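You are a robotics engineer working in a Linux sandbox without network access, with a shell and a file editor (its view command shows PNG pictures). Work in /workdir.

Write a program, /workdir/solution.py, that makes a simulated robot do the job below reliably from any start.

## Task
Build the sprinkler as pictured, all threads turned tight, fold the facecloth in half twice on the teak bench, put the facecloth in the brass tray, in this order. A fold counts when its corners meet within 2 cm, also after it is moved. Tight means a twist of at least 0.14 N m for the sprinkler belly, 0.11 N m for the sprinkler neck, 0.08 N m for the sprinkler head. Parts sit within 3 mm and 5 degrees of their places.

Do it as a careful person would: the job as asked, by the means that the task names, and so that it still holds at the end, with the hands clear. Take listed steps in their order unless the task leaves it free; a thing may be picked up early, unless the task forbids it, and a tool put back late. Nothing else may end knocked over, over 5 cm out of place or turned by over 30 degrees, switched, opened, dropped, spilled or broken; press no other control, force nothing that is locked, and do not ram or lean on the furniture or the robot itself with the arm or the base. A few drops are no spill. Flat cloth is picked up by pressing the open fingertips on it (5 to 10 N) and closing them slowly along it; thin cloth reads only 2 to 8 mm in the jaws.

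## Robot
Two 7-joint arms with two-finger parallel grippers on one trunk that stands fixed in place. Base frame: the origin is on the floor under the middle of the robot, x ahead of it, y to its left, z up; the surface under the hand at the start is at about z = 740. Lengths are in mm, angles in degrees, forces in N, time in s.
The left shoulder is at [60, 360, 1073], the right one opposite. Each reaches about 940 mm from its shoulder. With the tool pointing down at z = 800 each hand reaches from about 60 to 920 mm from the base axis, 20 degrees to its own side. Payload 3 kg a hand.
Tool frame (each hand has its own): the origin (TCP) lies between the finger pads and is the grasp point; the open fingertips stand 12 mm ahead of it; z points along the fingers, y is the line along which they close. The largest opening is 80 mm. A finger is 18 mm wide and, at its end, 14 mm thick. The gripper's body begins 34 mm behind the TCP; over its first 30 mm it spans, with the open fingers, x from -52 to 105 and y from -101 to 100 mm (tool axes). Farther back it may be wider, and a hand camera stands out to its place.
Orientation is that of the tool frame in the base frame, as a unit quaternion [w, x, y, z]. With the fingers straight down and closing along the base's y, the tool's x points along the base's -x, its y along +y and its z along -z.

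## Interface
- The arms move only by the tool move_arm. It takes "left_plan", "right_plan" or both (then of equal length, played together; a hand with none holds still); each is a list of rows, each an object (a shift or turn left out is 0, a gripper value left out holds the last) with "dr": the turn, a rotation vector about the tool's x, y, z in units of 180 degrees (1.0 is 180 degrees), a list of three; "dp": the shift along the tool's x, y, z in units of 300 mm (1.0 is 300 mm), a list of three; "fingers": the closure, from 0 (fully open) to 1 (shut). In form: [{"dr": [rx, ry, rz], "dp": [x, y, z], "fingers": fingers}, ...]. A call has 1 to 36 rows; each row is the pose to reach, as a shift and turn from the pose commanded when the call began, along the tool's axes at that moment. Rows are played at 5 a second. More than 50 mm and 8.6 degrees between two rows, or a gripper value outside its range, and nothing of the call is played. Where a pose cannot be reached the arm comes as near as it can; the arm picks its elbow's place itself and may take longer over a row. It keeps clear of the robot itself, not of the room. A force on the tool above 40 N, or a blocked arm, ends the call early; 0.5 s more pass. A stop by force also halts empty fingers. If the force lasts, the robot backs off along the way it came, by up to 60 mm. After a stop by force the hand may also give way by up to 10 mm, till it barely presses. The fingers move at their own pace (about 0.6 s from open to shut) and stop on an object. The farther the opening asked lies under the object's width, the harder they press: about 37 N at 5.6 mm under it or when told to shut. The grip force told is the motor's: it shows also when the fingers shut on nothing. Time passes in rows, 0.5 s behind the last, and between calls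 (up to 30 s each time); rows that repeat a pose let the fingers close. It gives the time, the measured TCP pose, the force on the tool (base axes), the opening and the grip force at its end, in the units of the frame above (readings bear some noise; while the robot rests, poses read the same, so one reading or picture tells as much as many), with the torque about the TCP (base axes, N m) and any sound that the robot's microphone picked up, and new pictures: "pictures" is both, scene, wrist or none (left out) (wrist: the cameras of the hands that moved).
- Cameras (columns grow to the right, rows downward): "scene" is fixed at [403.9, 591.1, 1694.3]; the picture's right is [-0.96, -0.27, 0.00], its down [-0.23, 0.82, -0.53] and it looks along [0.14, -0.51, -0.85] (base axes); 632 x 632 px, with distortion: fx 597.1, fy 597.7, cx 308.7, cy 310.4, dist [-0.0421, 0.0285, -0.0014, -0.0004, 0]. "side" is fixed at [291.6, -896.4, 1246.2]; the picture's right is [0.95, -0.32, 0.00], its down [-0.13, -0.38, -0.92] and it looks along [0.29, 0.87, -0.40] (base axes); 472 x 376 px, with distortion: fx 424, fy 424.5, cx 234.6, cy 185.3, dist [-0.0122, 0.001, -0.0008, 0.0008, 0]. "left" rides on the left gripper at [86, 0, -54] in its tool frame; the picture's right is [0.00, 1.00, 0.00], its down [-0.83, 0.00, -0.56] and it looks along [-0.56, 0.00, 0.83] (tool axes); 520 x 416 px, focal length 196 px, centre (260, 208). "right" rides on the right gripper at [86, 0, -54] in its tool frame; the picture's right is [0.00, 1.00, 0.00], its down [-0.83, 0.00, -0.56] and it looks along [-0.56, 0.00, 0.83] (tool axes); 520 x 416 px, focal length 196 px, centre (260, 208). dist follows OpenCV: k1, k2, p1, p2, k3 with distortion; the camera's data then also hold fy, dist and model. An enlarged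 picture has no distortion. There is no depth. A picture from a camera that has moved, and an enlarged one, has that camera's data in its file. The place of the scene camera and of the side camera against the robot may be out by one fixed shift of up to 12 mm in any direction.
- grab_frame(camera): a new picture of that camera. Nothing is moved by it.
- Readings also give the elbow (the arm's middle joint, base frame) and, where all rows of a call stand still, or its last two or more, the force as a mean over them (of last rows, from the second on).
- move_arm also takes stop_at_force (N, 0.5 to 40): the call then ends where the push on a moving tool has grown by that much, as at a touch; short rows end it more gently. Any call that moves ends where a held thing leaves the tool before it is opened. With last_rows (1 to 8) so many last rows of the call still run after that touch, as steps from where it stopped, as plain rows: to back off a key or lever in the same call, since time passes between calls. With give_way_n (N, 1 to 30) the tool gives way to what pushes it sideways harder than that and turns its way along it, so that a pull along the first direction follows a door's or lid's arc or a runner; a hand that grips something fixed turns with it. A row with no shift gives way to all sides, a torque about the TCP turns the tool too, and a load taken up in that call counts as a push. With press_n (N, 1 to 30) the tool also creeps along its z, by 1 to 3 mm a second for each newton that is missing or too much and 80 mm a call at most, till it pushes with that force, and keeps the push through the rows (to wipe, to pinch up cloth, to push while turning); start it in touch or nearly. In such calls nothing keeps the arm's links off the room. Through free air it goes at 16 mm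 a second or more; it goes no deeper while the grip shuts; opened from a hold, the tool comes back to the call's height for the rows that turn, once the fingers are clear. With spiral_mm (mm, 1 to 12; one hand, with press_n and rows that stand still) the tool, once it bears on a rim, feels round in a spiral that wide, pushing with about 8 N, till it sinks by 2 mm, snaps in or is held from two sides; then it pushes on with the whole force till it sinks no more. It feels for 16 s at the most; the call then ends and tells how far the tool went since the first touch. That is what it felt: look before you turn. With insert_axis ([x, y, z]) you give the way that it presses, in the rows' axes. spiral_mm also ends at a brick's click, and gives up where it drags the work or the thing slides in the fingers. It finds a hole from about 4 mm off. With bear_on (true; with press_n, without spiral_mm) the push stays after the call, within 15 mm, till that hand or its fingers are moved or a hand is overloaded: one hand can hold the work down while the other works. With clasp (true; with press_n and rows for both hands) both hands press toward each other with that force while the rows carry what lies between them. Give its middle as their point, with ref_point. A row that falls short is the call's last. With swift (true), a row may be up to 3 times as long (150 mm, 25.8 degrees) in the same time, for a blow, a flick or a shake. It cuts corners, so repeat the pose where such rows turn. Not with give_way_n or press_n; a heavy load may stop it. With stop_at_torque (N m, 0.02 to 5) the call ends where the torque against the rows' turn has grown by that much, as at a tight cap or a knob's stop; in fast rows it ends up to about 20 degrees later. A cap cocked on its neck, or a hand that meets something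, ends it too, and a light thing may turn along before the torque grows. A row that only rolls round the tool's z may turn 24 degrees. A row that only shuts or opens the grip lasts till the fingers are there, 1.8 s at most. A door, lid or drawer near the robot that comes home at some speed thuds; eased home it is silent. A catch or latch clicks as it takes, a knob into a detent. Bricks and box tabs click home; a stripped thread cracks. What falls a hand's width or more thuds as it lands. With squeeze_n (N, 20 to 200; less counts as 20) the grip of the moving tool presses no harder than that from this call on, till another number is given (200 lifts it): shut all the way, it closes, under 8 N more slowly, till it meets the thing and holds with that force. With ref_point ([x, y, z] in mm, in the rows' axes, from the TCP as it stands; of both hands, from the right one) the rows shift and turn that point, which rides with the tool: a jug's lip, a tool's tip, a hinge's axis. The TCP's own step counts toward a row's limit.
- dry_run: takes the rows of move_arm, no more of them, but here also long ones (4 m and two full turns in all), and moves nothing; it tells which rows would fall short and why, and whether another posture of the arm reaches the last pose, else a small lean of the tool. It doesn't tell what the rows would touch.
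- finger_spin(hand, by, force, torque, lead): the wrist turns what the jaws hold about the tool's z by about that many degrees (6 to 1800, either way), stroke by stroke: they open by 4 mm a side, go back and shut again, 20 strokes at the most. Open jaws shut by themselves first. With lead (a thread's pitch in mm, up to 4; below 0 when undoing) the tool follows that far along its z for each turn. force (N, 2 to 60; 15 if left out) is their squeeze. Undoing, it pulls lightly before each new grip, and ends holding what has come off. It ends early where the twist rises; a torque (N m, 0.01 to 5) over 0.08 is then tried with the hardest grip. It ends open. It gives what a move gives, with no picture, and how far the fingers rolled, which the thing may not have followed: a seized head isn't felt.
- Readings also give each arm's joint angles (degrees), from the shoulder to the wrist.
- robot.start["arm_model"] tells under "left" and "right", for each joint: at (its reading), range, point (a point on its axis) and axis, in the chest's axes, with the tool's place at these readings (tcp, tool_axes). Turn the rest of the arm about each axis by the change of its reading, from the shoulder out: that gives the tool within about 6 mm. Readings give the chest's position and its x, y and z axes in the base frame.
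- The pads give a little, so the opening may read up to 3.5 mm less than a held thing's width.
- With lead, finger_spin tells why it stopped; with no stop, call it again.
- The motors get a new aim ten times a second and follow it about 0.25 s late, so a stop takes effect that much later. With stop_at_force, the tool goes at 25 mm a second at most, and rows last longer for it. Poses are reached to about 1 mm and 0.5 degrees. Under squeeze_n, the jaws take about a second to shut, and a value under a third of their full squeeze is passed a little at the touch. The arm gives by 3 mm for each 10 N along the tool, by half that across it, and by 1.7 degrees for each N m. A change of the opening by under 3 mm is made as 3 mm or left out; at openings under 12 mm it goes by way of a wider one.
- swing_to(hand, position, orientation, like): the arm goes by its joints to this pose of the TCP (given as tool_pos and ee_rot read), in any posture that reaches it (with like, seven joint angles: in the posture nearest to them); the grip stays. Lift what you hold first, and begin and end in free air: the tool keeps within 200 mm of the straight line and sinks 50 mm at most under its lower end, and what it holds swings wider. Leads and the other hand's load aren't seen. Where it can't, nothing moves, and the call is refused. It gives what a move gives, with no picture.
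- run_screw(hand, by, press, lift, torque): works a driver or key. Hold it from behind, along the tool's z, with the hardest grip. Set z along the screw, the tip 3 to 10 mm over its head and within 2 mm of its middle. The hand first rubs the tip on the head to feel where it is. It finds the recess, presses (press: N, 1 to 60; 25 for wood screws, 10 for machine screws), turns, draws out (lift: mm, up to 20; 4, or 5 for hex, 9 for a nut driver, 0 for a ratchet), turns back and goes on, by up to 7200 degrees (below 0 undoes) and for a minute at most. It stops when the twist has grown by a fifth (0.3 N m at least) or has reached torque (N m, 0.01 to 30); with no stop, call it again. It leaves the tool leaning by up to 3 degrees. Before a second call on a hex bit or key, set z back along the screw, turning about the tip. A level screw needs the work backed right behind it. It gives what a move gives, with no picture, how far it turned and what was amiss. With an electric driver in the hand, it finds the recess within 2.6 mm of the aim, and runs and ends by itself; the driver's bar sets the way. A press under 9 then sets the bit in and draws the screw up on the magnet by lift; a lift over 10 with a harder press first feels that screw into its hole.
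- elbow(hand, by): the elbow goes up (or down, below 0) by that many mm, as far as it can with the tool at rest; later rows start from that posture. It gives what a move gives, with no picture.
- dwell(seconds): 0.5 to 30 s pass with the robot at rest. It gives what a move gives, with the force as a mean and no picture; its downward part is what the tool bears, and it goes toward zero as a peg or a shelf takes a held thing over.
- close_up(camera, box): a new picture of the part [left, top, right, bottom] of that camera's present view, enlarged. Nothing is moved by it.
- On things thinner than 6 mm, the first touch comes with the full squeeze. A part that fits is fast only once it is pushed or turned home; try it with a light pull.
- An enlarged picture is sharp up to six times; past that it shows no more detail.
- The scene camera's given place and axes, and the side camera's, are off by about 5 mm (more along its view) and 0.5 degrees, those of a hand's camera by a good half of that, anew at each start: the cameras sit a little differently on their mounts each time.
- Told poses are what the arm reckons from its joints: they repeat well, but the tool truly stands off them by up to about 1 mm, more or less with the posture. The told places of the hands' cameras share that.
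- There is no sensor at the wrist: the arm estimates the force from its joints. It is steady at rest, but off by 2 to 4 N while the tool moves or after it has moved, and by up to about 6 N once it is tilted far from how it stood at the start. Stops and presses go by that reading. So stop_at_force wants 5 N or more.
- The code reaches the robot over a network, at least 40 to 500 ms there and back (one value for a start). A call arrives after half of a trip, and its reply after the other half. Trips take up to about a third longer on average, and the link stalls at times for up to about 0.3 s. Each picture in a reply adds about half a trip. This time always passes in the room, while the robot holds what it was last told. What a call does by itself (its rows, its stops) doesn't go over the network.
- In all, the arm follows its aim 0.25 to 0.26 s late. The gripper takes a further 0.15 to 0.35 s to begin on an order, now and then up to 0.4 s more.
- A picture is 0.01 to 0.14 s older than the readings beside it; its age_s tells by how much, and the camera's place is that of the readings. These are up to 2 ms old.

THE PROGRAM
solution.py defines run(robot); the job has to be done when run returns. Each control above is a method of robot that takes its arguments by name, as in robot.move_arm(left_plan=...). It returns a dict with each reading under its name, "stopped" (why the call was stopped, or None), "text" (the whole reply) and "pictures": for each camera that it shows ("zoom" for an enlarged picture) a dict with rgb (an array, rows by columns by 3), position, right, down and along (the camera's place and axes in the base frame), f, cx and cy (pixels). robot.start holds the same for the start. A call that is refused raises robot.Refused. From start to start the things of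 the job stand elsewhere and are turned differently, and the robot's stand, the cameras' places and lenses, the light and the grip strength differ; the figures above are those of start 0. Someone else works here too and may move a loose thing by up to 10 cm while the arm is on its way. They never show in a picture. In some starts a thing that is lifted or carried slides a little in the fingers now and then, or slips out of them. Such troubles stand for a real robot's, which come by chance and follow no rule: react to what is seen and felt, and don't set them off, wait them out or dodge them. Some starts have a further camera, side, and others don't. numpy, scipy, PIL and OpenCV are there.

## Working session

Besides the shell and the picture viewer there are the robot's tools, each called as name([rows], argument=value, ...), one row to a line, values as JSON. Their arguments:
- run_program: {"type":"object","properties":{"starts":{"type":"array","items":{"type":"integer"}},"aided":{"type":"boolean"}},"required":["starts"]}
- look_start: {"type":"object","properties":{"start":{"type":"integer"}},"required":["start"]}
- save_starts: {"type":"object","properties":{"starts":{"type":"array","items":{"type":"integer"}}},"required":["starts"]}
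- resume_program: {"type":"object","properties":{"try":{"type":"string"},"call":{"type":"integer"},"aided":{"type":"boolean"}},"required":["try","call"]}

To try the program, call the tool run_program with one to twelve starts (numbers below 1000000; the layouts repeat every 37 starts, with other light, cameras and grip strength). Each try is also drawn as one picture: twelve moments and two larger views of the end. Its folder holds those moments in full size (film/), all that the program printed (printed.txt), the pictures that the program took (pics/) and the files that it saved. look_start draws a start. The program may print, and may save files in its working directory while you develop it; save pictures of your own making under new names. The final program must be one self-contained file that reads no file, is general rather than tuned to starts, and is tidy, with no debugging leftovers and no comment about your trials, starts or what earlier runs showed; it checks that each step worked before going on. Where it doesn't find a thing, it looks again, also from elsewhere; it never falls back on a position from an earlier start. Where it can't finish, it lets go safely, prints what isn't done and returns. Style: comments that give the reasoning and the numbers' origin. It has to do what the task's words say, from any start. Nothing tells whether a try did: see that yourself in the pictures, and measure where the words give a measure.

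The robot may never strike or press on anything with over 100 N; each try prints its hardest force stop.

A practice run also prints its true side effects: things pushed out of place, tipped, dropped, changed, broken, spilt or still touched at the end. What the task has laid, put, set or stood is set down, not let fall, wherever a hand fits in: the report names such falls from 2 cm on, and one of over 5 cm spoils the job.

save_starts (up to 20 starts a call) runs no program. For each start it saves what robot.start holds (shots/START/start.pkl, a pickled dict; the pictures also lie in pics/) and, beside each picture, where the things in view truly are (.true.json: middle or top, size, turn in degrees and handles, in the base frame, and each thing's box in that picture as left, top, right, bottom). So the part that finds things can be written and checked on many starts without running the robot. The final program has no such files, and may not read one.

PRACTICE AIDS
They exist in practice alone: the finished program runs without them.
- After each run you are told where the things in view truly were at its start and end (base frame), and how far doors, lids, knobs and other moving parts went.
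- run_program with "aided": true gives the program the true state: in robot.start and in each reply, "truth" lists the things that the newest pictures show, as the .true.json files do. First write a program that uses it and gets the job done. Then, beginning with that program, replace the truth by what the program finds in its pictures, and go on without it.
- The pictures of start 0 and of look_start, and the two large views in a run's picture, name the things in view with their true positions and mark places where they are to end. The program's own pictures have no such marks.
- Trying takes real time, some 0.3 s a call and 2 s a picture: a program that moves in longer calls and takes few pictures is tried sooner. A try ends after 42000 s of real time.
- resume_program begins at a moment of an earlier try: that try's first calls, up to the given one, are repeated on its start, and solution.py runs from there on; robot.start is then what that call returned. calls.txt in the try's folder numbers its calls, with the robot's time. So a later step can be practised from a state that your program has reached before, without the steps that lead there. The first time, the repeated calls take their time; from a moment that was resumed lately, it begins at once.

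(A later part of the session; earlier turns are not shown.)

```bash
cd /workdir && cat src/00_head.py src/08_chain.py src/10_arms.py src/20_view.py
```

```text
"""Builds the sprinkler, folds the facecloth twice and lays it in the brass tray.

Lengths are in mm, angles in degrees, forces in N, all in the robot's base frame.
"""
import contextlib
import copy
import itertools
from collections import namedtuple

import cv2
import numpy as np
from scipy import ndimage, optimize, spatial
from scipy.spatial.transform import Rotation

BENCH = 740.0  # height of the bench top, as the task gives it
UP = np.array([0.0, 0.0, 1.0])


class Mishap(Exception):
    """A step did not turn out as planned; the caller looks again and has another go."""


# ---------------------------------------------------------------- geometry
# A pose is [x, y, z, yaw, pitch, roll]. With all angles 0 the fingers point down, close along
# the base's y, and the hand's camera is on the robot's side. Yaw is the hand's heading; it is
# never wrapped, so that it also tells how far the wrist is wound. A positive pitch leans the
# hand's body toward its heading and raises the camera.
FINGERS_DOWN = np.diag([-1.0, 1.0, -1.0])


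def pose_at(point, yaw=0.0, pitch=0.0, roll=0.0):
    return np.array([*point, yaw, pitch, roll], float)


def axes_of(pose):
    """The tool's x, y and z as columns; also for an array of poses."""
    return Rotation.from_euler('ZYX', pose[..., 3:], degrees=True).as_matrix() @ FINGERS_DOWN


def shifted(pose, shift):
    return pose + np.r_[shift, 0.0, 0.0, 0.0]


def backed(pose, distance):
    """The pose drawn back along its own fingers."""
    return shifted(pose, -distance * axes_of(pose)[:, 2])


def at_height(thing, z):
    """A point or a pose, brought to another height."""
    return np.r_[thing[:2], z, thing[3:]]


def norm(v):
    return np.linalg.norm(v, axis=-1)


def unit(v):
    return v / np.maximum(norm(v), 1e-9)[..., None]


def heading(degrees):
    angle = np.radians(degrees)
    return np.stack([np.cos(angle), np.sin(angle), 0 * angle], -1)


def bearing(v):
    return np.degrees(np.arctan2(v[1], v[0]))


def wrap(degrees):
    return (degrees + 180) % 360 - 180


def steps_through(ways, stride=40.0, turn=8.0):
    """Cuts the legs between waypoints into even steps. Each waypoint has one pose a hand."""
    steps = []
    for a, b in zip(ways, ways[1:]):
        d = np.atleast_2d(b - a)
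        count = int(np.ceil(max(norm(d[:, :3]).max() / stride,
                                (norm(d[:, 3:5]) + np.abs(d[:, 5])).max() / turn, 1)))
        steps += [a + (b - a) * k / count for k in range(1, count + 1)]
    return np.array(steps)


# ---------------------------------------------------------------- the arms' joints and links
# Balls that fill the links, measured from pictures: the joint that they count from (0 is the
# shoulder's), two (joint's axis, distance) steps from it, and the radius. The forearm bows out
# to one side of the wrist.
LINK_BALLS = [
    (2, (2, 50), (3, 0), 62), (3, (3, 55), (4, 0), 58), (3, (3, -55), (4, 0), 58),  # elbow
    (4, (4, 310), (5, 0), 60), (4, (4, 230), (5, 0), 60), (4, (4, 160), (5, -50), 50),  # forearm
    (4, (4, 85), (5, -85), 42), (4, (4, 0), (5, -82), 54), (4, (4, 0), (5, -30), 54),
    (4, (4, 0), (5, 8), 52), (6, (6, 140), (5, 0), 52), (6, (6, 90), (5, 0), 50),  # wrist
    (6, (6, 35), (5, 0), 52)]


class Chain:
    """One arm's kinematics, from the model that the robot tells. Angles are in degrees."""

    def __init__(self, start, hand):
        model = start['arm_model'][hand]
        chest, turn = np.array(start['chest position']), np.array(start['chest axes'])
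        self.mirror = 1 if hand == 'left' else -1  # the right arm is the left one's mirror image
        self.told = np.array(model['at'], float)
        self.low, self.high = np.array(model['range'], float).T
        self.points = chest + np.array([*model['point'], model['tcp']]) @ turn
        self.axes = unit(np.array(model['axis']) @ turn)
        self.tool = (np.array(model['tool_axes']) @ turn).T

    def forward(self, joints):
        """A point on each joint's axis and, last, the TCP; the joints' axes; the tool's axes."""
        turns = Rotation.from_rotvec(self.axes * (joints - self.told)[:, None], degrees=True).as_matrix()
        points, axes, turn = self.points.copy(), self.axes.copy(), np.eye(3)
        for k in range(7):
            axes[k] = turn @ self.axes[k]
            turn = turn @ turns[k]
            points[k + 1] = points[k] + turn @ (self.points[k + 1] - self.points[k])
        return points, axes, turn @ self.tool

    def track(self, joints, poses):
        """The joints at each of these near poses, or None if one is out of reach.

        The robot, too, turns its joints as little as it can, which sets where the elbow goes.
        """
        postures = []
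        low, high = np.minimum(self.low + 3, joints - 1), np.maximum(self.high - 3, joints + 1)
        for pose, wanted in zip(poses, axes_of(poses)):
            for _ in range(6):
                points, axes, tool = self.forward(joints)
                miss = np.r_[(pose[:3] - points[7]) / 300, np.cross(tool.T, wanted.T).sum(0) / 2]
                if norm(miss) < 0.005:
                    break
                slopes = np.c_[np.cross(axes, points[7] - points[:7]) / 300, axes]
                step = slopes @ np.linalg.solve(slopes.T @ slopes + 1e-4 * np.eye(6), miss)
                joints = joints + np.degrees(step)
            if norm(miss) > 0.005 or (joints < low).any() or (joints > high).any():
                return None
            postures.append(joints)
        return postures

    def balls(self, joints):
        """The links as balls: their centres and radii."""
        points, axes, _ = self.forward(joints)
        centres = [points[joint] + self.mirror * (axes[first] * far + axes[second] * aside)
                   for joint, (first, far), (second, aside), _ in LINK_BALLS]
        return np.array(centres), np.array([ball[3] for ball in LINK_BALLS])


# ---------------------------------------------------------------- the arms
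HANDS = ('left', 'right')
WIDE_OPEN = 80.0
GIVE = 0.3  # mm that the arm gives along the tool for each newton, as the task gives it


def closure(opening):
    return float(np.clip(1 - opening / WIDE_OPEN, 0, 1))


class Arms:
    """Moves the hands by poses in the base frame and keeps the newest readings."""

    def __init__(self, robot):
        self.robot = robot
        self.reply = robot.start
        self.yaw_near = dict.fromkeys(HANDS, 0.0)
        self.chain = {hand: Chain(robot.start, hand) for hand in HANDS}

    def pose(self, hand):
        w, x, y, z = self.reply[hand + '_ee_rot']
        turn = Rotation.from_quat([x, y, z, w]) * Rotation.from_matrix(FINGERS_DOWN)
        yaw, pitch, roll = turn.as_euler('ZYX', degrees=True)
        yaw = self.yaw_near[hand] + wrap(yaw - self.yaw_near[hand])
        return pose_at(self.reply[hand + '_tool_pos'], yaw, pitch, roll)

    def joints(self, hand):
        return np.array(self.reply[hand + '_joint angles'], float)

    def width(self, hand):
        return self.reply[hand + '_grip_width']

    def push(self, hand):
        """How hard the tool presses along its fingers."""
        return -axes_of(self.pose(hand))[:, 2] @ self.reply[hand + '_contact_force']

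    def rows(self, hand, poses, opening=None):
        """Poses as rows of move_arm, which count from the present pose along the tool's axes."""
        now = self.pose(hand)
        axes = axes_of(now)
        shifts = (poses[:, :3] - now[:3]) @ axes / 300
        turns = Rotation.from_matrix(axes.T @ axes_of(poses)).as_rotvec() / np.pi
        for before, turn in zip(turns, turns[1:]):
            if norm(turn - before) > 1:  # past half a turn a rotation vector flips over
                turn -= 2 * unit(turn)
        grip = {} if opening is None else {'fingers': closure(opening)}
        return [{'dp': p.tolist(), 'dr': r.tolist(), **grip} for p, r in zip(shifts, turns)]

    def ask(self, control, **arguments):
        """Calls one of the robot's controls. A refusal has moved nothing, and counts as a mishap."""
        try:
            return getattr(self.robot, control)(**arguments)
        except self.robot.Refused as refusal:
            raise Mishap(f'{control} was refused ({refusal})') from None

    def play(self, plans, **options):
        """One call of move_arm. Returns whether it ran to its end."""
        self.reply = self.ask('move_arm', **{hand + '_plan': rows for hand, rows in plans.items()}, **options)
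        return not self.reply['stopped']

    def glide(self, ways, opening=None, stride=40.0, turn=8.0, **options):
        """Takes one hand or both through their waypoints. Returns whether they got there."""
        hands = list(ways)
        points = np.array([[self.pose(hand), *ways[hand]] for hand in hands]).swapaxes(0, 1)
        steps = steps_through(points, stride, turn)
        for first in range(0, len(steps), 36):
            part = steps[first:first + 36]
            plans = {hand: self.rows(hand, part[:, k], opening) for k, hand in enumerate(hands)}
            self.yaw_near.update({hand: part[len(part) // 2, k, 3] for k, hand in enumerate(hands)})
            if not self.play(plans, **options):
                return False
            # A row out of reach ends the call without a stop being told.
            miss = np.array([self.pose(hand) for hand in hands]) - part[-1]
            if norm(miss[:, :3]).max() > 12 or np.abs(miss[:, 4]).max() > 4:
                return False
        return True

    def move_all(self, ways, **options):
        if not self.glide(ways, **options):
            raise Mishap(self.reply['stopped'] or 'a pose was out of reach')

    def move(self, hand, *ways, **options):
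        self.move_all({hand: ways}, **options)

    def rise(self, hand, z):
        """Lifts a hand straight up, unless it is that high already."""
        if self.pose(hand)[2] < z:
            self.move(hand, at_height(self.pose(hand), z))

    def settle(self, hand, pose):
        """Moves, then makes up for what the arm fell short by."""
        self.move(hand, pose)
        if norm((self.pose(hand) - pose)[:3]) > 0.3:
            self.move(hand, pose)

    def feel(self, hand, *ways, stride=5.0):
        """Moves slowly and stops at a touch. Returns whether something was touched."""
        # The force reads up to 4 N off in motion, so 6 N is the lightest sure touch.
        return not self.glide({hand: ways}, stride=stride, stop_at_force=6)

    def grip(self, hands, opening, **options):
        self.play({hand: [{'fingers': closure(opening)}] * 3 for hand in hands}, **options)

    def open_slowly(self, hands, opening, step):
        openings = np.r_[np.arange(max(map(self.width, hands)) + step, opening, step), opening, opening]
        self.play({hand: [{'fingers': closure(each)} for each in openings] for hand in hands})

    def advance(self, hand, distance):
        """Shifts the tool along its fingers, or back for a distance below 0."""
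        count = int(abs(distance) // 30) + 1
        return self.play({hand: [{'dp': [0, 0, distance * k / count / 300]}
                                 for k in range(1, count + 1)]})

    def roll(self, hand, angle, pace=22.0, **options):
        """Turns a hand that points down about its fingers; above 0 is clockwise from above."""
        count = int(np.ceil(abs(angle) / pace))
        self.yaw_near[hand] = self.pose(hand)[3] - angle / 2
        return self.play({hand: [{'dr': [0, 0, angle * k / count / 180]}
                                 for k in range(1, count + 1)]}, **options)

    def ease(self, hand):
        """Takes back the push that a pressing call leaves on."""
        self.advance(hand, -GIVE * max(self.push(hand) - 1, 0))

    def raise_elbow(self, hand):
        """Move by move the elbow drifts to one side; this brings it back over the arm."""
        points = self.chain[hand].forward(self.joints(hand))[0]
        if abs((points[3] - points[0]) @ unit(np.cross(points[4] - points[0], UP))) > 60:
            self.reply = self.ask('elbow', hand=hand, by=100)

    def swing(self, hand, like):
        """Takes the posture that is nearest to these joint angles; the hand stays where it is."""
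        self.reply = self.ask('swing_to', hand=hand, position=self.reply[hand + '_tool_pos'],
                              orientation=self.reply[hand + '_ee_rot'], like=list(like))

    def unwind(self, hand):
        """Takes the posture that the arm had at the start."""
        self.raise_elbow(hand)
        self.swing(hand, self.chain[hand].told.tolist())

    def reaches(self, hand, *ways):
        """Whether the arm could follow these waypoints from its present posture."""
        steps = steps_through([self.pose(hand), *ways], stride=400, turn=45)
        reply = self.ask('dry_run', **{hand + '_plan': self.rows(hand, steps[:36])})
        return 'short' not in reply['text']


# ---------------------------------------------------------------- pictures
# The hands' cameras as the task gives them: place and axes in the tool frame, size and lens.
CAMERA_PLACE = np.array([86.0, 0.0, -54.0])
CAMERA_AXES = np.array([[0, 1, 0], [-0.8267, 0, -0.5626], [-0.5626, 0, 0.8267]]).T
CAMERA_SIZE = np.array([520.0, 416.0])
CAMERA_F = 196.0


def hand_blocks(opening):
    """The hand as boxes in the tool frame, each by its lowest and its highest corner.

    Finger tips and body are the task's figures; the rest was measured from pictures.
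    """
    blocks = [((-33, -101, -100), (33, 101, -34)),  # body
              ((-52, -45, -100), (98, 45, -45)), ((0, -45, -100), (105, 45, -57)),  # the camera
              ((-86, -24, -158), (0, 24, -105))]  # the handle on the wrist
    for side in (-1, 1):
        for wide, thick, back, front in ((9, 14, -12, 12), (11, 27, -34, -10)):
            y = sorted((side * opening / 2, side * (opening / 2 + thick)))
            blocks.append(((-wide, y[0], back), (wide, y[1], front)))
    return np.array(blocks, float)


def sample(image, pixels):
    """The image at fractional pixels, given in an array of any shape."""
    flat = pixels.reshape(-1, 2).astype(np.float32)
    rows = -(-len(flat) // 4096)  # cv2.remap takes no side over 32767
    grid = np.resize(flat, (rows, min(len(flat), 4096), 2))
    values = cv2.remap(image, grid, None, cv2.INTER_LINEAR, borderMode=cv2.BORDER_REPLICATE)
    depth = image.shape[2:]
    return values.reshape(-1, *depth)[:len(flat)].reshape(pixels.shape[:-1] + depth)


class View:
    """A picture of a hand's camera with its geometry. Pixel centres lie on whole numbers."""

    def __init__(self, picture, mount, opening):
        self.rgb = picture['rgb']
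        self.told_place = np.array(picture['position'], float)
        self.told_axes = np.array([picture['right'], picture['down'], picture['along']], float).T
        self.f = picture['f']
        self.centre = np.array([picture['cx'], picture['cy']]) - 0.5
        self.remount(mount)
        smooth = cv2.GaussianBlur(self.rgb.astype(np.float32), (0, 0), 0.9)
        # Brightness counts less than hue for edges: polished metal is full of highlights.
        self.lab = cv2.cvtColor(smooth / 255, cv2.COLOR_RGB2Lab) * np.float32([0.7, 1, 1])
        # Ratios of the channels do not change with the light's strength; 8 tames dark grain.
        red, green, blue = np.log(smooth + 8).transpose(2, 0, 1)
        self.hue = np.dstack([red - green, blue - green])
        self.light = green
        self.free = self.past_the_hand(opening)

    def past_the_hand(self, opening):
        """1 where the picture shows the room and 0 where the hand's own fingers or body are."""
        free = np.ones(self.rgb.shape[:2], np.uint8)
        blocks = hand_blocks(opening) + np.array([-2.5, 2.5])[:, None]
        for block in np.delete(blocks, [1, 2, 3], axis=0):
            local = (np.array(list(itertools.product(*block.T))) - CAMERA_PLACE) @ CAMERA_AXES
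            pixels = self.centre + self.f * local[:, :2] / np.maximum(local[:, 2:], 5.0)
            cv2.fillConvexPoly(free, cv2.convexHull(pixels.astype(np.int32)), 0)
        free[[0, -1]] = free[:, [0, -1]] = 0
        return free

    def remount(self, mount):
        """Corrects the told pose by a shift (mm) and a turn (radians) in the camera's axes."""
        self.place = self.told_place + self.told_axes @ mount[:3]
        self.axes = self.told_axes @ Rotation.from_rotvec(mount[3:]).as_matrix()

    def project(self, points):
        local = (points - self.place) @ self.axes
        return self.centre + self.f * local[..., :2] / np.maximum(local[..., 2:], 1.0)

    def rays(self, pixels):
        flat = (pixels - self.centre) / self.f
        return unit(flat @ self.axes[:, :2].T + self.axes[:, 2])

    def on_level(self, pixels, z):
        rays = self.rays(pixels)
        return self.place + rays * (z - self.place[2]) / np.minimum(rays[..., 2:], -1e-3)

    def shows(self, pixels):
        return sample(self.free, pixels) > 0

    def scale(self, point):
        """Pixels to the mm at that point."""
        return self.f / ((point - self.place) @ self.axes[:, 2])


class Eyes:
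    """Takes pictures with the hands' cameras."""

    def __init__(self, arms):
        self.arms = arms
        self.mount = {hand: np.zeros(6) for hand in HANDS}

    def whole(self, hand):
        picture = self.arms.robot.grab_frame(camera=hand)['pictures'][hand]
        return View(picture, self.mount[hand], self.arms.width(hand))

    def closer(self, hand, points, tiles=1):
        """An enlarged picture that holds these points, put together from tiles by tiles."""
        pose = self.arms.pose(hand)
        local = ((points - pose[:3]) @ axes_of(pose) - CAMERA_PLACE) @ CAMERA_AXES
        pixels = CAMERA_SIZE / 2 + CAMERA_F * local[:, :2] / np.maximum(local[:, 2:], 1.0)
        # Past six times a picture shows no more. Sizes of 10 by 8 keep the tiles on whole pixels.
        share = np.clip((np.ptp(pixels, axis=0) / CAMERA_SIZE).max(), 1 / 6, 1)
        tile = np.array([10, 8]) * min(np.ceil(share * 52 / tiles), 52 // tiles)
        corner = (pixels.min(0) + pixels.max(0) - tile * tiles) / 2
        corner = np.clip(corner, 0, CAMERA_SIZE - tile * tiles).round()
        pictures = [[self.arms.robot.close_up(
            camera=hand, box=[*map(float, corner + tile * (i, j)), *map(float, corner + tile * (i + 1, j + 1))]
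        )['pictures']['zoom'] for i in range(tiles)] for j in range(tiles)]
        rgb = np.vstack([np.hstack([picture['rgb'] for picture in row]) for row in pictures])
        return View({**pictures[0][0], 'rgb': rgb}, self.mount[hand], self.arms.width(hand))
```

```bash
cd /workdir && cat src/60_plan.py src/65_build.py
```

```text
# ---------------------------------------------------------------- planning grips
Grip = namedtuple('Grip', 'pose width opening')
JAW_PLAY = (14.0, 7.0)  # how much wider than a part the jaws come down round it: wished for, least
MARGINS = (12.0, 5.0, 1.5)  # gaps to other things, likewise
LITTLE_DROP = 6.0  # how far over the ground a part may be let go, where the hand gets no lower


def hover_over(part, pose):
    """Where the hand stops for a last look before a grip, and where it turns in along its fingers."""
    depth = ((pose[:3] - part.surface()) @ axes_of(pose)[:, 2]).max()
    hover = backed(pose, max(depth + 25, 45))
    return shifted(hover, UP * 30), hover


def approach(arms, room, part, grip):
    """The left arm's stance at a grip, or None if it cannot get there."""
    lookout, hover = hover_over(part, grip.pose)
    route = room.route(stance(arms, 'left'), lookout, WIDE_OPEN)
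    end = route and room.trace(route.end, [hover, grip.pose], room.obstacles())
    return end if end and arms.reaches('left', *route.ways, hover, grip.pose) else None


def top_grip(part, step, yaw):
    height, width = step.top_grip
    return Grip(pose_at(part.at(height), yaw), width, width + JAW_PLAY[0])


def plan_top_grip(arms, room, part, step):
    """The grip that takes an upright part from straight above, or None."""
    points = room.obstacles(part.shape.name)
    yaws = arm_heading('left', part.centre) + np.arange(UNWOUND, WOUND_UP, 7)
    for margin in MARGINS:
        for yaw in sorted(yaws, key=lambda yaw: abs(yaw - arms.pose('left')[3])):
            grip = top_grip(part, step, yaw)
            if (room.lets_in('left', grip.pose, grip.opening, points, margin)
                    and approach(arms, room, part, grip)):
                return grip
    return None


def clearance(part, pose, opening):
    """How far the hand is over the level that the part would rest on."""
    bottom = part.centre[2] - part.shape.centre_height(part.axis)
    return block_corners(pose, opening)[:, 2].min() - bottom


def grips(part, heights, yaws, pitches):
    """The side grips that neither the part nor the ground is in the way of, each with a cost.

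    The part may be a little aside of the pads' middle, or ahead of it, toward the tips.
    """
    surface = part.surface()
    for height, yaw, pitch, aside, ahead in itertools.product(
            heights, yaws, pitches, (-9, -6, 0, 6, 9), (0, 4, 7, 9)):
        pose = pose_at(part.at(height), yaw, pitch)
        pose[:3] -= axes_of(pose) @ [aside, 0, ahead]
        x, y, z = ((surface - pose[:3]) @ axes_of(pose)).T
        width = 2 * np.abs(y[(np.abs(x) < 10) & (np.abs(z) < 13)]).max(initial=0)
        grip = Grip(pose, width, width + JAW_PLAY[0])
        room_below = clearance(part, pose, grip.opening)
        if (grip.opening <= WIDE_OPEN and room_below > 1 and in_reach('left', pose)
                and block_gap(pose, grip.opening, surface) > 1.5):
            yield grip, 0.0085 * abs(aside) ** 3 + 0.06 * ahead ** 2 - min(room_below, 5)


def cheapest_first(entries):
    return [entry[1:] for entry in sorted(entries, key=lambda entry: entry[0])]


def tippings(part, step):
    """Side grips, each with the pitch that tips the part toward upright; the most useful first.

    The hand's body allows 75 to 100 degrees of pitch just over the bench. A part let go within
    15 degrees of upright rocks onto its bottom; one that is tipped too far for that is laid on
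    its side first, and one that stands on its head is at least tipped till it topples.
    """
    goals = [(0, 0), (8, 4), (15, 10)]  # tilt and cost
    goals += [(76, 28), (85, 30), (92, 34), (100, 40)] * int(part.tilt > 105)
    goals += [(112, 60), (125, 68)] * int(part.tilt > 165)
    on_end = min(part.tilt, 180 - part.tilt) < 8
    yaws = np.arange(-180, 120, 25) if on_end else bearing(part.axis) + np.arange(-360, 361, 180)
    found = []
    for grip, cost in grips(part, step.side_grips, yaws, range(-44, 66, 4)):
        yaw, pitch = grip.pose[3:5]
        for goal, more in goals:
            then = pitch + np.sign(part.axis @ heading(yaw)) * (goal - part.tilt)
            tipped = np.r_[grip.pose[:4], then, 0]
            if goal < part.tilt and -60 <= then <= 70:
                room_below = clearance(part.carried(grip.pose, tipped), tipped, grip.opening)
                if room_below > 1.5 - LITTLE_DROP:
                    more += 0.05 * max(abs(pitch), abs(then)) - min(room_below, 5) + 12 * (room_below < 1.5)
                    found.append((cost + more, grip, then))
    return cheapest_first(found)


def carryings(part):
    """Grips from any side that just carry a hemmed-in part; those square to its axis first."""
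    yaws = wrap(bearing(part.axis) + np.arange(0, 360, 15))
    if part.shape is COLLAR:  # gripped by its faces, it would stick on the finger inside its cup
        yaws = yaws[np.abs(heading(yaws + 90) @ part.axis) < 0.4]
    return cheapest_first(
        (cost + 0.1 * abs(grip.pose[4]) + 0.5 * grip.width, grip, grip.pose[4])
        for grip, cost in grips(part, [part.shape.height / 2], yaws, range(-42, 57, 7)))


def open_spots(room, part):
    """Level places to set a part down at, the most open first."""
    layout = room.layout
    spots = Chart((layout.front + 90, layout.board.centre[1] - 100),
                  (layout.board.centre[0] + 160, layout.wall - 170), 35).points(BENCH).reshape(-1, 3)
    spots = spots[(np.abs(layout.board.outside(spots)) > part.shape.reach + 20)
                  & (layout.tray.outside(spots) > 60)]
    spots[:, 2] = layout.floor(spots)
    taken = np.array([other.centre for other in room.others(part.shape.name)])
    free = norm((spots[:, None] - taken)[..., :2]).min(1)
    stretch = np.abs(norm(spots - SHOULDER['left']) - 560)  # at 560 mm the wrist is freest
    merit = np.minimum(free, 190) - 0.3 * stretch + 0.3 * np.minimum(spots[:, 0] - layout.front, 200)
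    return spots[free > 100][np.argsort(-merit[free > 100])]


def plan_set_down(room, start, part, grip, pitch):
    """A pose at this pitch that sets the part in the hand down in the open, or None."""
    points = room.obstacles(part.shape.name)
    # The wrist pitches best across the arm, and a lying part with its top to the left is the
    # easiest to stand up.
    turns = [-90, 90, -60, 60, -120, 0]
    axis = part.carried(grip.pose, pose_at(grip.pose[:3], 0, pitch)).axis
    if axis[2] < 0.5:
        turns.sort(key=lambda turn: abs(wrap(bearing(axis) + turn - 90)))
    tries = 0
    for spot, turn in itertools.product(open_spots(room, part)[:24:2], turns):
        pose = pose_at(spot, arm_heading('left', spot) + turn, pitch)
        carried = part.carried(grip.pose, pose)
        room_below = clearance(carried, pose, grip.opening)
        drop = 4.5 - room_below if room_below < 1.5 else 0  # it is felt for down to 3 mm lower
        pose[:3] += spot + UP * (part.shape.centre_height(carried.axis) + drop) - carried.centre
        if room.lets_in('left', pose, grip.opening, points, MARGINS[0]):
            route = room.route(start, shifted(pose, UP * 20), grip.width, part)
            if route and room.trace(route.end, [pose, backed(pose, 55)], points):
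                return pose
            tries += 1
            if tries > 10:
                break
    return None


def plan_move(arms, room, part, choices):
    """The first of these grips and pitches that there is room for, with a pose to set down from."""
    points = room.obstacles(part.shape.name)
    failed = []
    for play, (grip, pitch) in itertools.product(JAW_PLAY, choices):
        grip = grip._replace(opening=grip.width + play)
        # Where the arm cannot make a grip, it cannot make one a few degrees from it either.
        angles = np.r_[grip.pose[3:5], pitch]
        if (any(np.abs(angles - other).max() < 7 for other in failed)
                or not room.lets_in('left', grip.pose, grip.opening, points, MARGINS[-1])):
            continue
        start = approach(arms, room, part, grip)
        place = plan_set_down(room, start, part, grip, pitch) if start else None
        if place is not None:
            return grip, place
        failed.append(angles)
    return None


# ---------------------------------------------------------------- building the sprinkler
STROKE = WOUND_UP - UNWOUND - 5
# The foot is loose on the board. A light push keeps it still while a thread runs in. It then
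# slips round at about 0.013 N m for each newton, so the push sets the twist and also limits it.
LIGHT_PUSH, FIRM_PUSHES = 7, (15, 18, 21, 24)
# A part finds its seat from about 1.2 mm off, so these aims leave no gap between them.
NUDGES = [np.zeros(3)] + [heading(angle) * reach for reach, count in ((1.4, 6), (2.8, 12))
                          for angle in np.arange(count) * 360 / count]
STAND_ASIDE = pose_at((450, -450, OVER_ALL))  # where the right hand waits
CROWDED = 125  # nearer to the foot than this, the hand's body may not fit in beside the stack


class Builder:
    """Builds the sprinkler on its foot with the left hand."""

    def __init__(self, arms, eyes):
        self.arms, self.eyes = arms, eyes
        self.scout = Scout(arms, eyes)
        self.built = 0  # steps that are done
        self.started = False  # whether the next step's part has got onto its seat
        self.held = None  # the part in the hand as it lay when it was taken, and the grip

    @property
    def room(self):
        return self.scout.room

    def build(self):
        """Returns whether the sprinkler is complete."""
        mishaps = []  # how many steps were done at each
        while mishaps.count(self.built) < 8:
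            try:
                self.free_the_hand()
                self.arms.rise('right', OVER_ALL)
                self.arms.move('right', STAND_ASIDE)
                self.scout.survey(self.built, self.started, len(mishaps))
                while self.built < len(STEPS):
                    self.add(STEPS[self.built])
                self.arms.rise('left', OVER_ALL)
                return True
            except Mishap as mishap:
                print(f'Sprinkler: {mishap}.')
                mishaps.append(self.built)
        return False

    def add(self, step):
        if self.started:
            part = self.on_its_seat(step)
            self.take(part, top_grip(part, step, arm_heading('left', part.centre) + WOUND_UP))
        else:
            if self.built < 3:
                self.clear_round_the_foot()
            self.take(*self.ready(step))
            self.insert(step)
        if step.thread:
            self.screw(step)
        else:
            self.arms.roll('left', 20, press_n=LIGHT_PUSH)  # a little turn lets it slip home
        self.let_go()
        part = self.on_its_seat(step)
        if abs(part.at(0)[2] - BOARD_TOP - step.seat) > 2.5 or part.tilt > 4:
            raise Mishap(f'the {step.shape.name} is not home')
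        self.built, self.started = self.built + 1, False

    def on_its_seat(self, step):
        part = self.scout.inspect(self.built)
        if part is None:
            self.started = False
            raise Mishap(f'the {step.shape.name} is not on its seat')
        return part

    def ready(self, step):
        """Gets a part to stand upright where it can be taken from above. Returns it and that grip."""
        name = step.shape.name
        for _ in range(7):
            part = self.scout.study(name)
            grip = plan_top_grip(self.arms, self.room, part, step) if part.tilt < 6 else None
            if grip:
                return part, grip
            if not self.shift(part, step):  # clear the nearest neighbour away
                gaps = {other.shape.name: norm(other.surface() - part.centre).min() for other in self.room.others(name)}
                near = sorted((other for other in gaps if other != 'foot' and gaps[other] < CROWDED), key=gaps.get)
                if not any(self.shift(self.scout.study(other)) for other in near):
                    raise Mishap(f'there was no way to take the {name}')
        raise Mishap(f'the {name} would not stand up')

    def shift(self, part, step=None):
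        """Sets a part down in the open; for a step, nearer upright. Returns whether there was a way."""
        plan = (step and part.tilt >= 6 and plan_move(self.arms, self.room, part, tippings(part, step))
                or plan_move(self.arms, self.room, part, carryings(part)))
        log('  move', plan)
        if plan:
            self.take(part, plan[0])
            self.set_down(plan[1])
        return bool(plan)

    def clear_round_the_foot(self):
        """Moves the last parts off, where the hand could not get at them beside the tall neck."""
        for step in STEPS[3:]:
            part = self.room.parts.get(step.shape.name)
            if part and norm((part.centre - self.room.parts['foot'].centre)[:2]) < CROWDED:
                self.shift(self.scout.study(step.shape.name), step)

    def take(self, part, grip):
        """Grips a part, if it is still where it was seen."""
        arms, name, pose = self.arms, part.shape.name, grip.pose
        lookout, hover = hover_over(part, pose)
        travel(arms, self.room, 'left', lookout, WIDE_OPEN)
        view = self.eyes.closer('left', part.envelope(8))
        again = align([view], part, (1, 1, 0.5, 1), windows=(1.5, 1, 0.7))
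        log('  check', name, again.centre - part.centre, edge_support([view], again))
        if edge_support([view], again) < 0.3 or norm(again.centre - part.centre) > 2.5:
            raise Mishap(f'the {name} has moved')
        arms.grip(['left'], grip.opening)
        if arms.feel('left', hover, pose) and norm((arms.pose('left') - pose)[:3]) > 2.5:
            raise Mishap(f'the hand touched something on its way to the {name}')
        arms.grip(['left'], 0)
        self.held = (part, grip._replace(pose=arms.pose('left')))
        log('  took', name, arms.width('left'), grip.width, (arms.pose('left') - pose))
        self.check_hold()

    def check_hold(self):
        part, grip = self.held
        # A part gripped askew, or at a flange, may go over onto a narrower piece.
        if not grip.width / 2 < self.arms.width('left') < grip.width + 5:
            raise Mishap(f'the {part.shape.name} is not properly in the hand')

    def load(self):
        part, grip = self.held
        return part.carried(grip.pose, self.arms.pose('left'))

    def set_down(self, place):
        arms = self.arms
        travel(arms, self.room, 'left', shifted(place, UP * 20), load=self.load())
        self.check_hold()
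        arms.feel('left', shifted(place, -UP * 3), stride=2)
        log('  set down', arms.pose('left') - place, arms.width('left'))
        arms.move('left', shifted(arms.pose('left'), UP * 1.0))
        part = self.load()
        self.room.parts[part.shape.name] = part
        self.let_go()

    def let_go(self):
        """Takes the push off, opens the jaws just enough, and draws them back off the part."""
        arms = self.arms
        arms.ease('left')
        if self.held:
            arms.open_slowly(['left'], max(self.held[1].opening, arms.width('left') + JAW_PLAY[-1]), 4)
        self.held = None
        pose = arms.pose('left')
        arms.move('left', backed(pose, 15), backed(pose, 55), stride=15)

    def free_the_hand(self):
        """After a mishap: sets down what is still held, and backs off."""
        arms = self.arms
        if self.held and not self.started and arms.width('left') > 4:
            grip = Grip(arms.pose('left'), arms.width('left'), arms.width('left') + JAW_PLAY[0])
            self.held = (self.load(), grip)
            place = plan_set_down(self.room, stance(arms, 'left'), *self.held, grip.pose[4])
            if place is None:
                raise Mishap('there was no room to set the part down')
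            self.set_down(place)
        elif self.held or arms.pose('left')[2] < 1000:
            self.let_go()

    def foot_of_load(self, step):
        """Where the bottom of the upright part in the hand is, counted from the TCP."""
        pose = self.arms.pose('left')
        fingers = axes_of(pose)[:, 2]
        meant = Part(step.shape, pose[:3] + fingers * (step.top_grip[0] - step.shape.height / 2), -fingers)
        views = [self.eyes.closer('left', meant.envelope(14))]
        # It may have slid toward the tips.
        fits = [align(views, Part(step.shape, meant.centre + fingers * slid, -fingers),
                      (0.7, 0.7, 3, 2), windows=(4, 3, 2, 1.5, 1, 0.7)) for slid in (0, 5, 10, 15)]
        part = max(fits, key=lambda fit: edge_support(views, fit))
        log('  in hand', part.at(0) - meant.at(0), part.tilt, edge_support(views, part))
        if (edge_support(views, part) < SURE or part.tilt > 4
                or norm((part.centre - meant.centre)[:2]) > 3):
            raise Mishap(f'the {step.shape.name} has slipped askew in the hand')
        return part.at(0) - pose[:3]

    def insert(self, step):
        """Carries the held part over the stack and lowers it onto its seat."""
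        arms, room, name = self.arms, self.room, step.shape.name
        stack = room.parts['foot']
        over = stack.at(stack.shape.height + step.top_grip[0] + 22)
        yaw = arm_heading('left', over) + WOUND_UP
        travel(arms, room, 'left', pose_at(over, yaw - 180), load=self.load())
        views = [self.eyes.closer('left', stack.envelope(10))]
        arms.move('left', pose_at(over, yaw))
        views.append(self.eyes.closer('left', stack.envelope(10)))
        self.check_hold()
        stack = self.scout.locate_stack(views, self.built)
        offset = self.foot_of_load(step)
        seat = stack.at(step.seat + step.run)
        for nudge in NUDGES:
            aim = pose_at(seat + nudge - offset, yaw)
            clear = stack.at(stack.shape.height + 5)[2] - offset[2]
            arms.settle('left', at_height(aim, clear))
            arms.feel('left', shifted(aim, -UP * 4), stride=2)
            log('  inserted', name, nudge[:2], arms.pose('left') - aim, arms.reply['left_contact_force'])
            if arms.pose('left')[2] < aim[2] + 2.5:
                break
            arms.move('left', at_height(arms.pose('left'), clear + 10))
            self.check_hold()
            again = self.foot_of_load(step)
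            if abs(again[2] - offset[2]) > 2.5:  # it has slid since
                offset = again
        else:
            raise Mishap(f'the {name} did not go in')
        arms.ease('left')
        self.started = True
        del room.parts[name]
        room.parts['foot'] = stack_at(stack.centre, self.built + 1)

    def twist(self, **options):
        """Turns on in short steps and returns the mean torque, whose error changes with each move."""
        readings = []
        for _ in range(6):
            self.arms.roll('left', 7, **options)
            readings.append(self.arms.reply['left_ft_torque'][2])
        log('    twist', options, np.mean(readings), readings, self.arms.pose('left')[2], self.arms.width('left'))
        return np.mean(readings)

    def wind_back(self, pose, width):
        """Opens the jaws round the part and turns them back for the next stroke."""
        arms = self.arms
        arms.ease('left')
        arms.grip(['left'], width + 16)
        # The pads may have slid down to a wider piece, which they would rub on their way round.
        arms.move('left', np.r_[pose[:3] + UP * 2, arms.pose('left')[3], 0, 0])
        arms.roll('left', arms.pose('left')[3] - pose[3])
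        arms.move('left', pose)

    def screw(self, step):
        """Turns the held part in, stroke by stroke, till it bears the twist that the task asks for."""
        arms, thread, width = self.arms, step.thread, step.top_grip[1]
        home = at_height(arms.pose('left'), BOARD_TOP + step.seat + step.top_grip[0])
        strokes = int(np.ceil(thread.turns * 360 / STROKE))
        for left in range(strokes)[::-1]:
            arms.roll('left', STROKE, press_n=LIGHT_PUSH)
            log('    stroke', arms.pose('left') - home, arms.width('left'), arms.reply['left_ft_torque'][2])
            self.wind_back(shifted(home, UP * step.run * left / strokes), width)
            if left:
                arms.grip(['left'], 0)
                self.check_hold()
        # What the torque reads with nothing in the jaws, over the same stretch of the turn.
        idle = np.mean([self.twist(), self.twist()])
        for push in FIRM_PUSHES:
            self.wind_back(home, width)
            arms.grip(['left'], 0)
            self.check_hold()
            for _ in range(3):
                if self.twist(press_n=push) - idle > thread.twist:
                    return
                if arms.pose('left')[2] < home[2] - 5:  # the pads have slid down the part
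                    break
        raise Mishap(f'the {step.shape.name} did not come tight')
```

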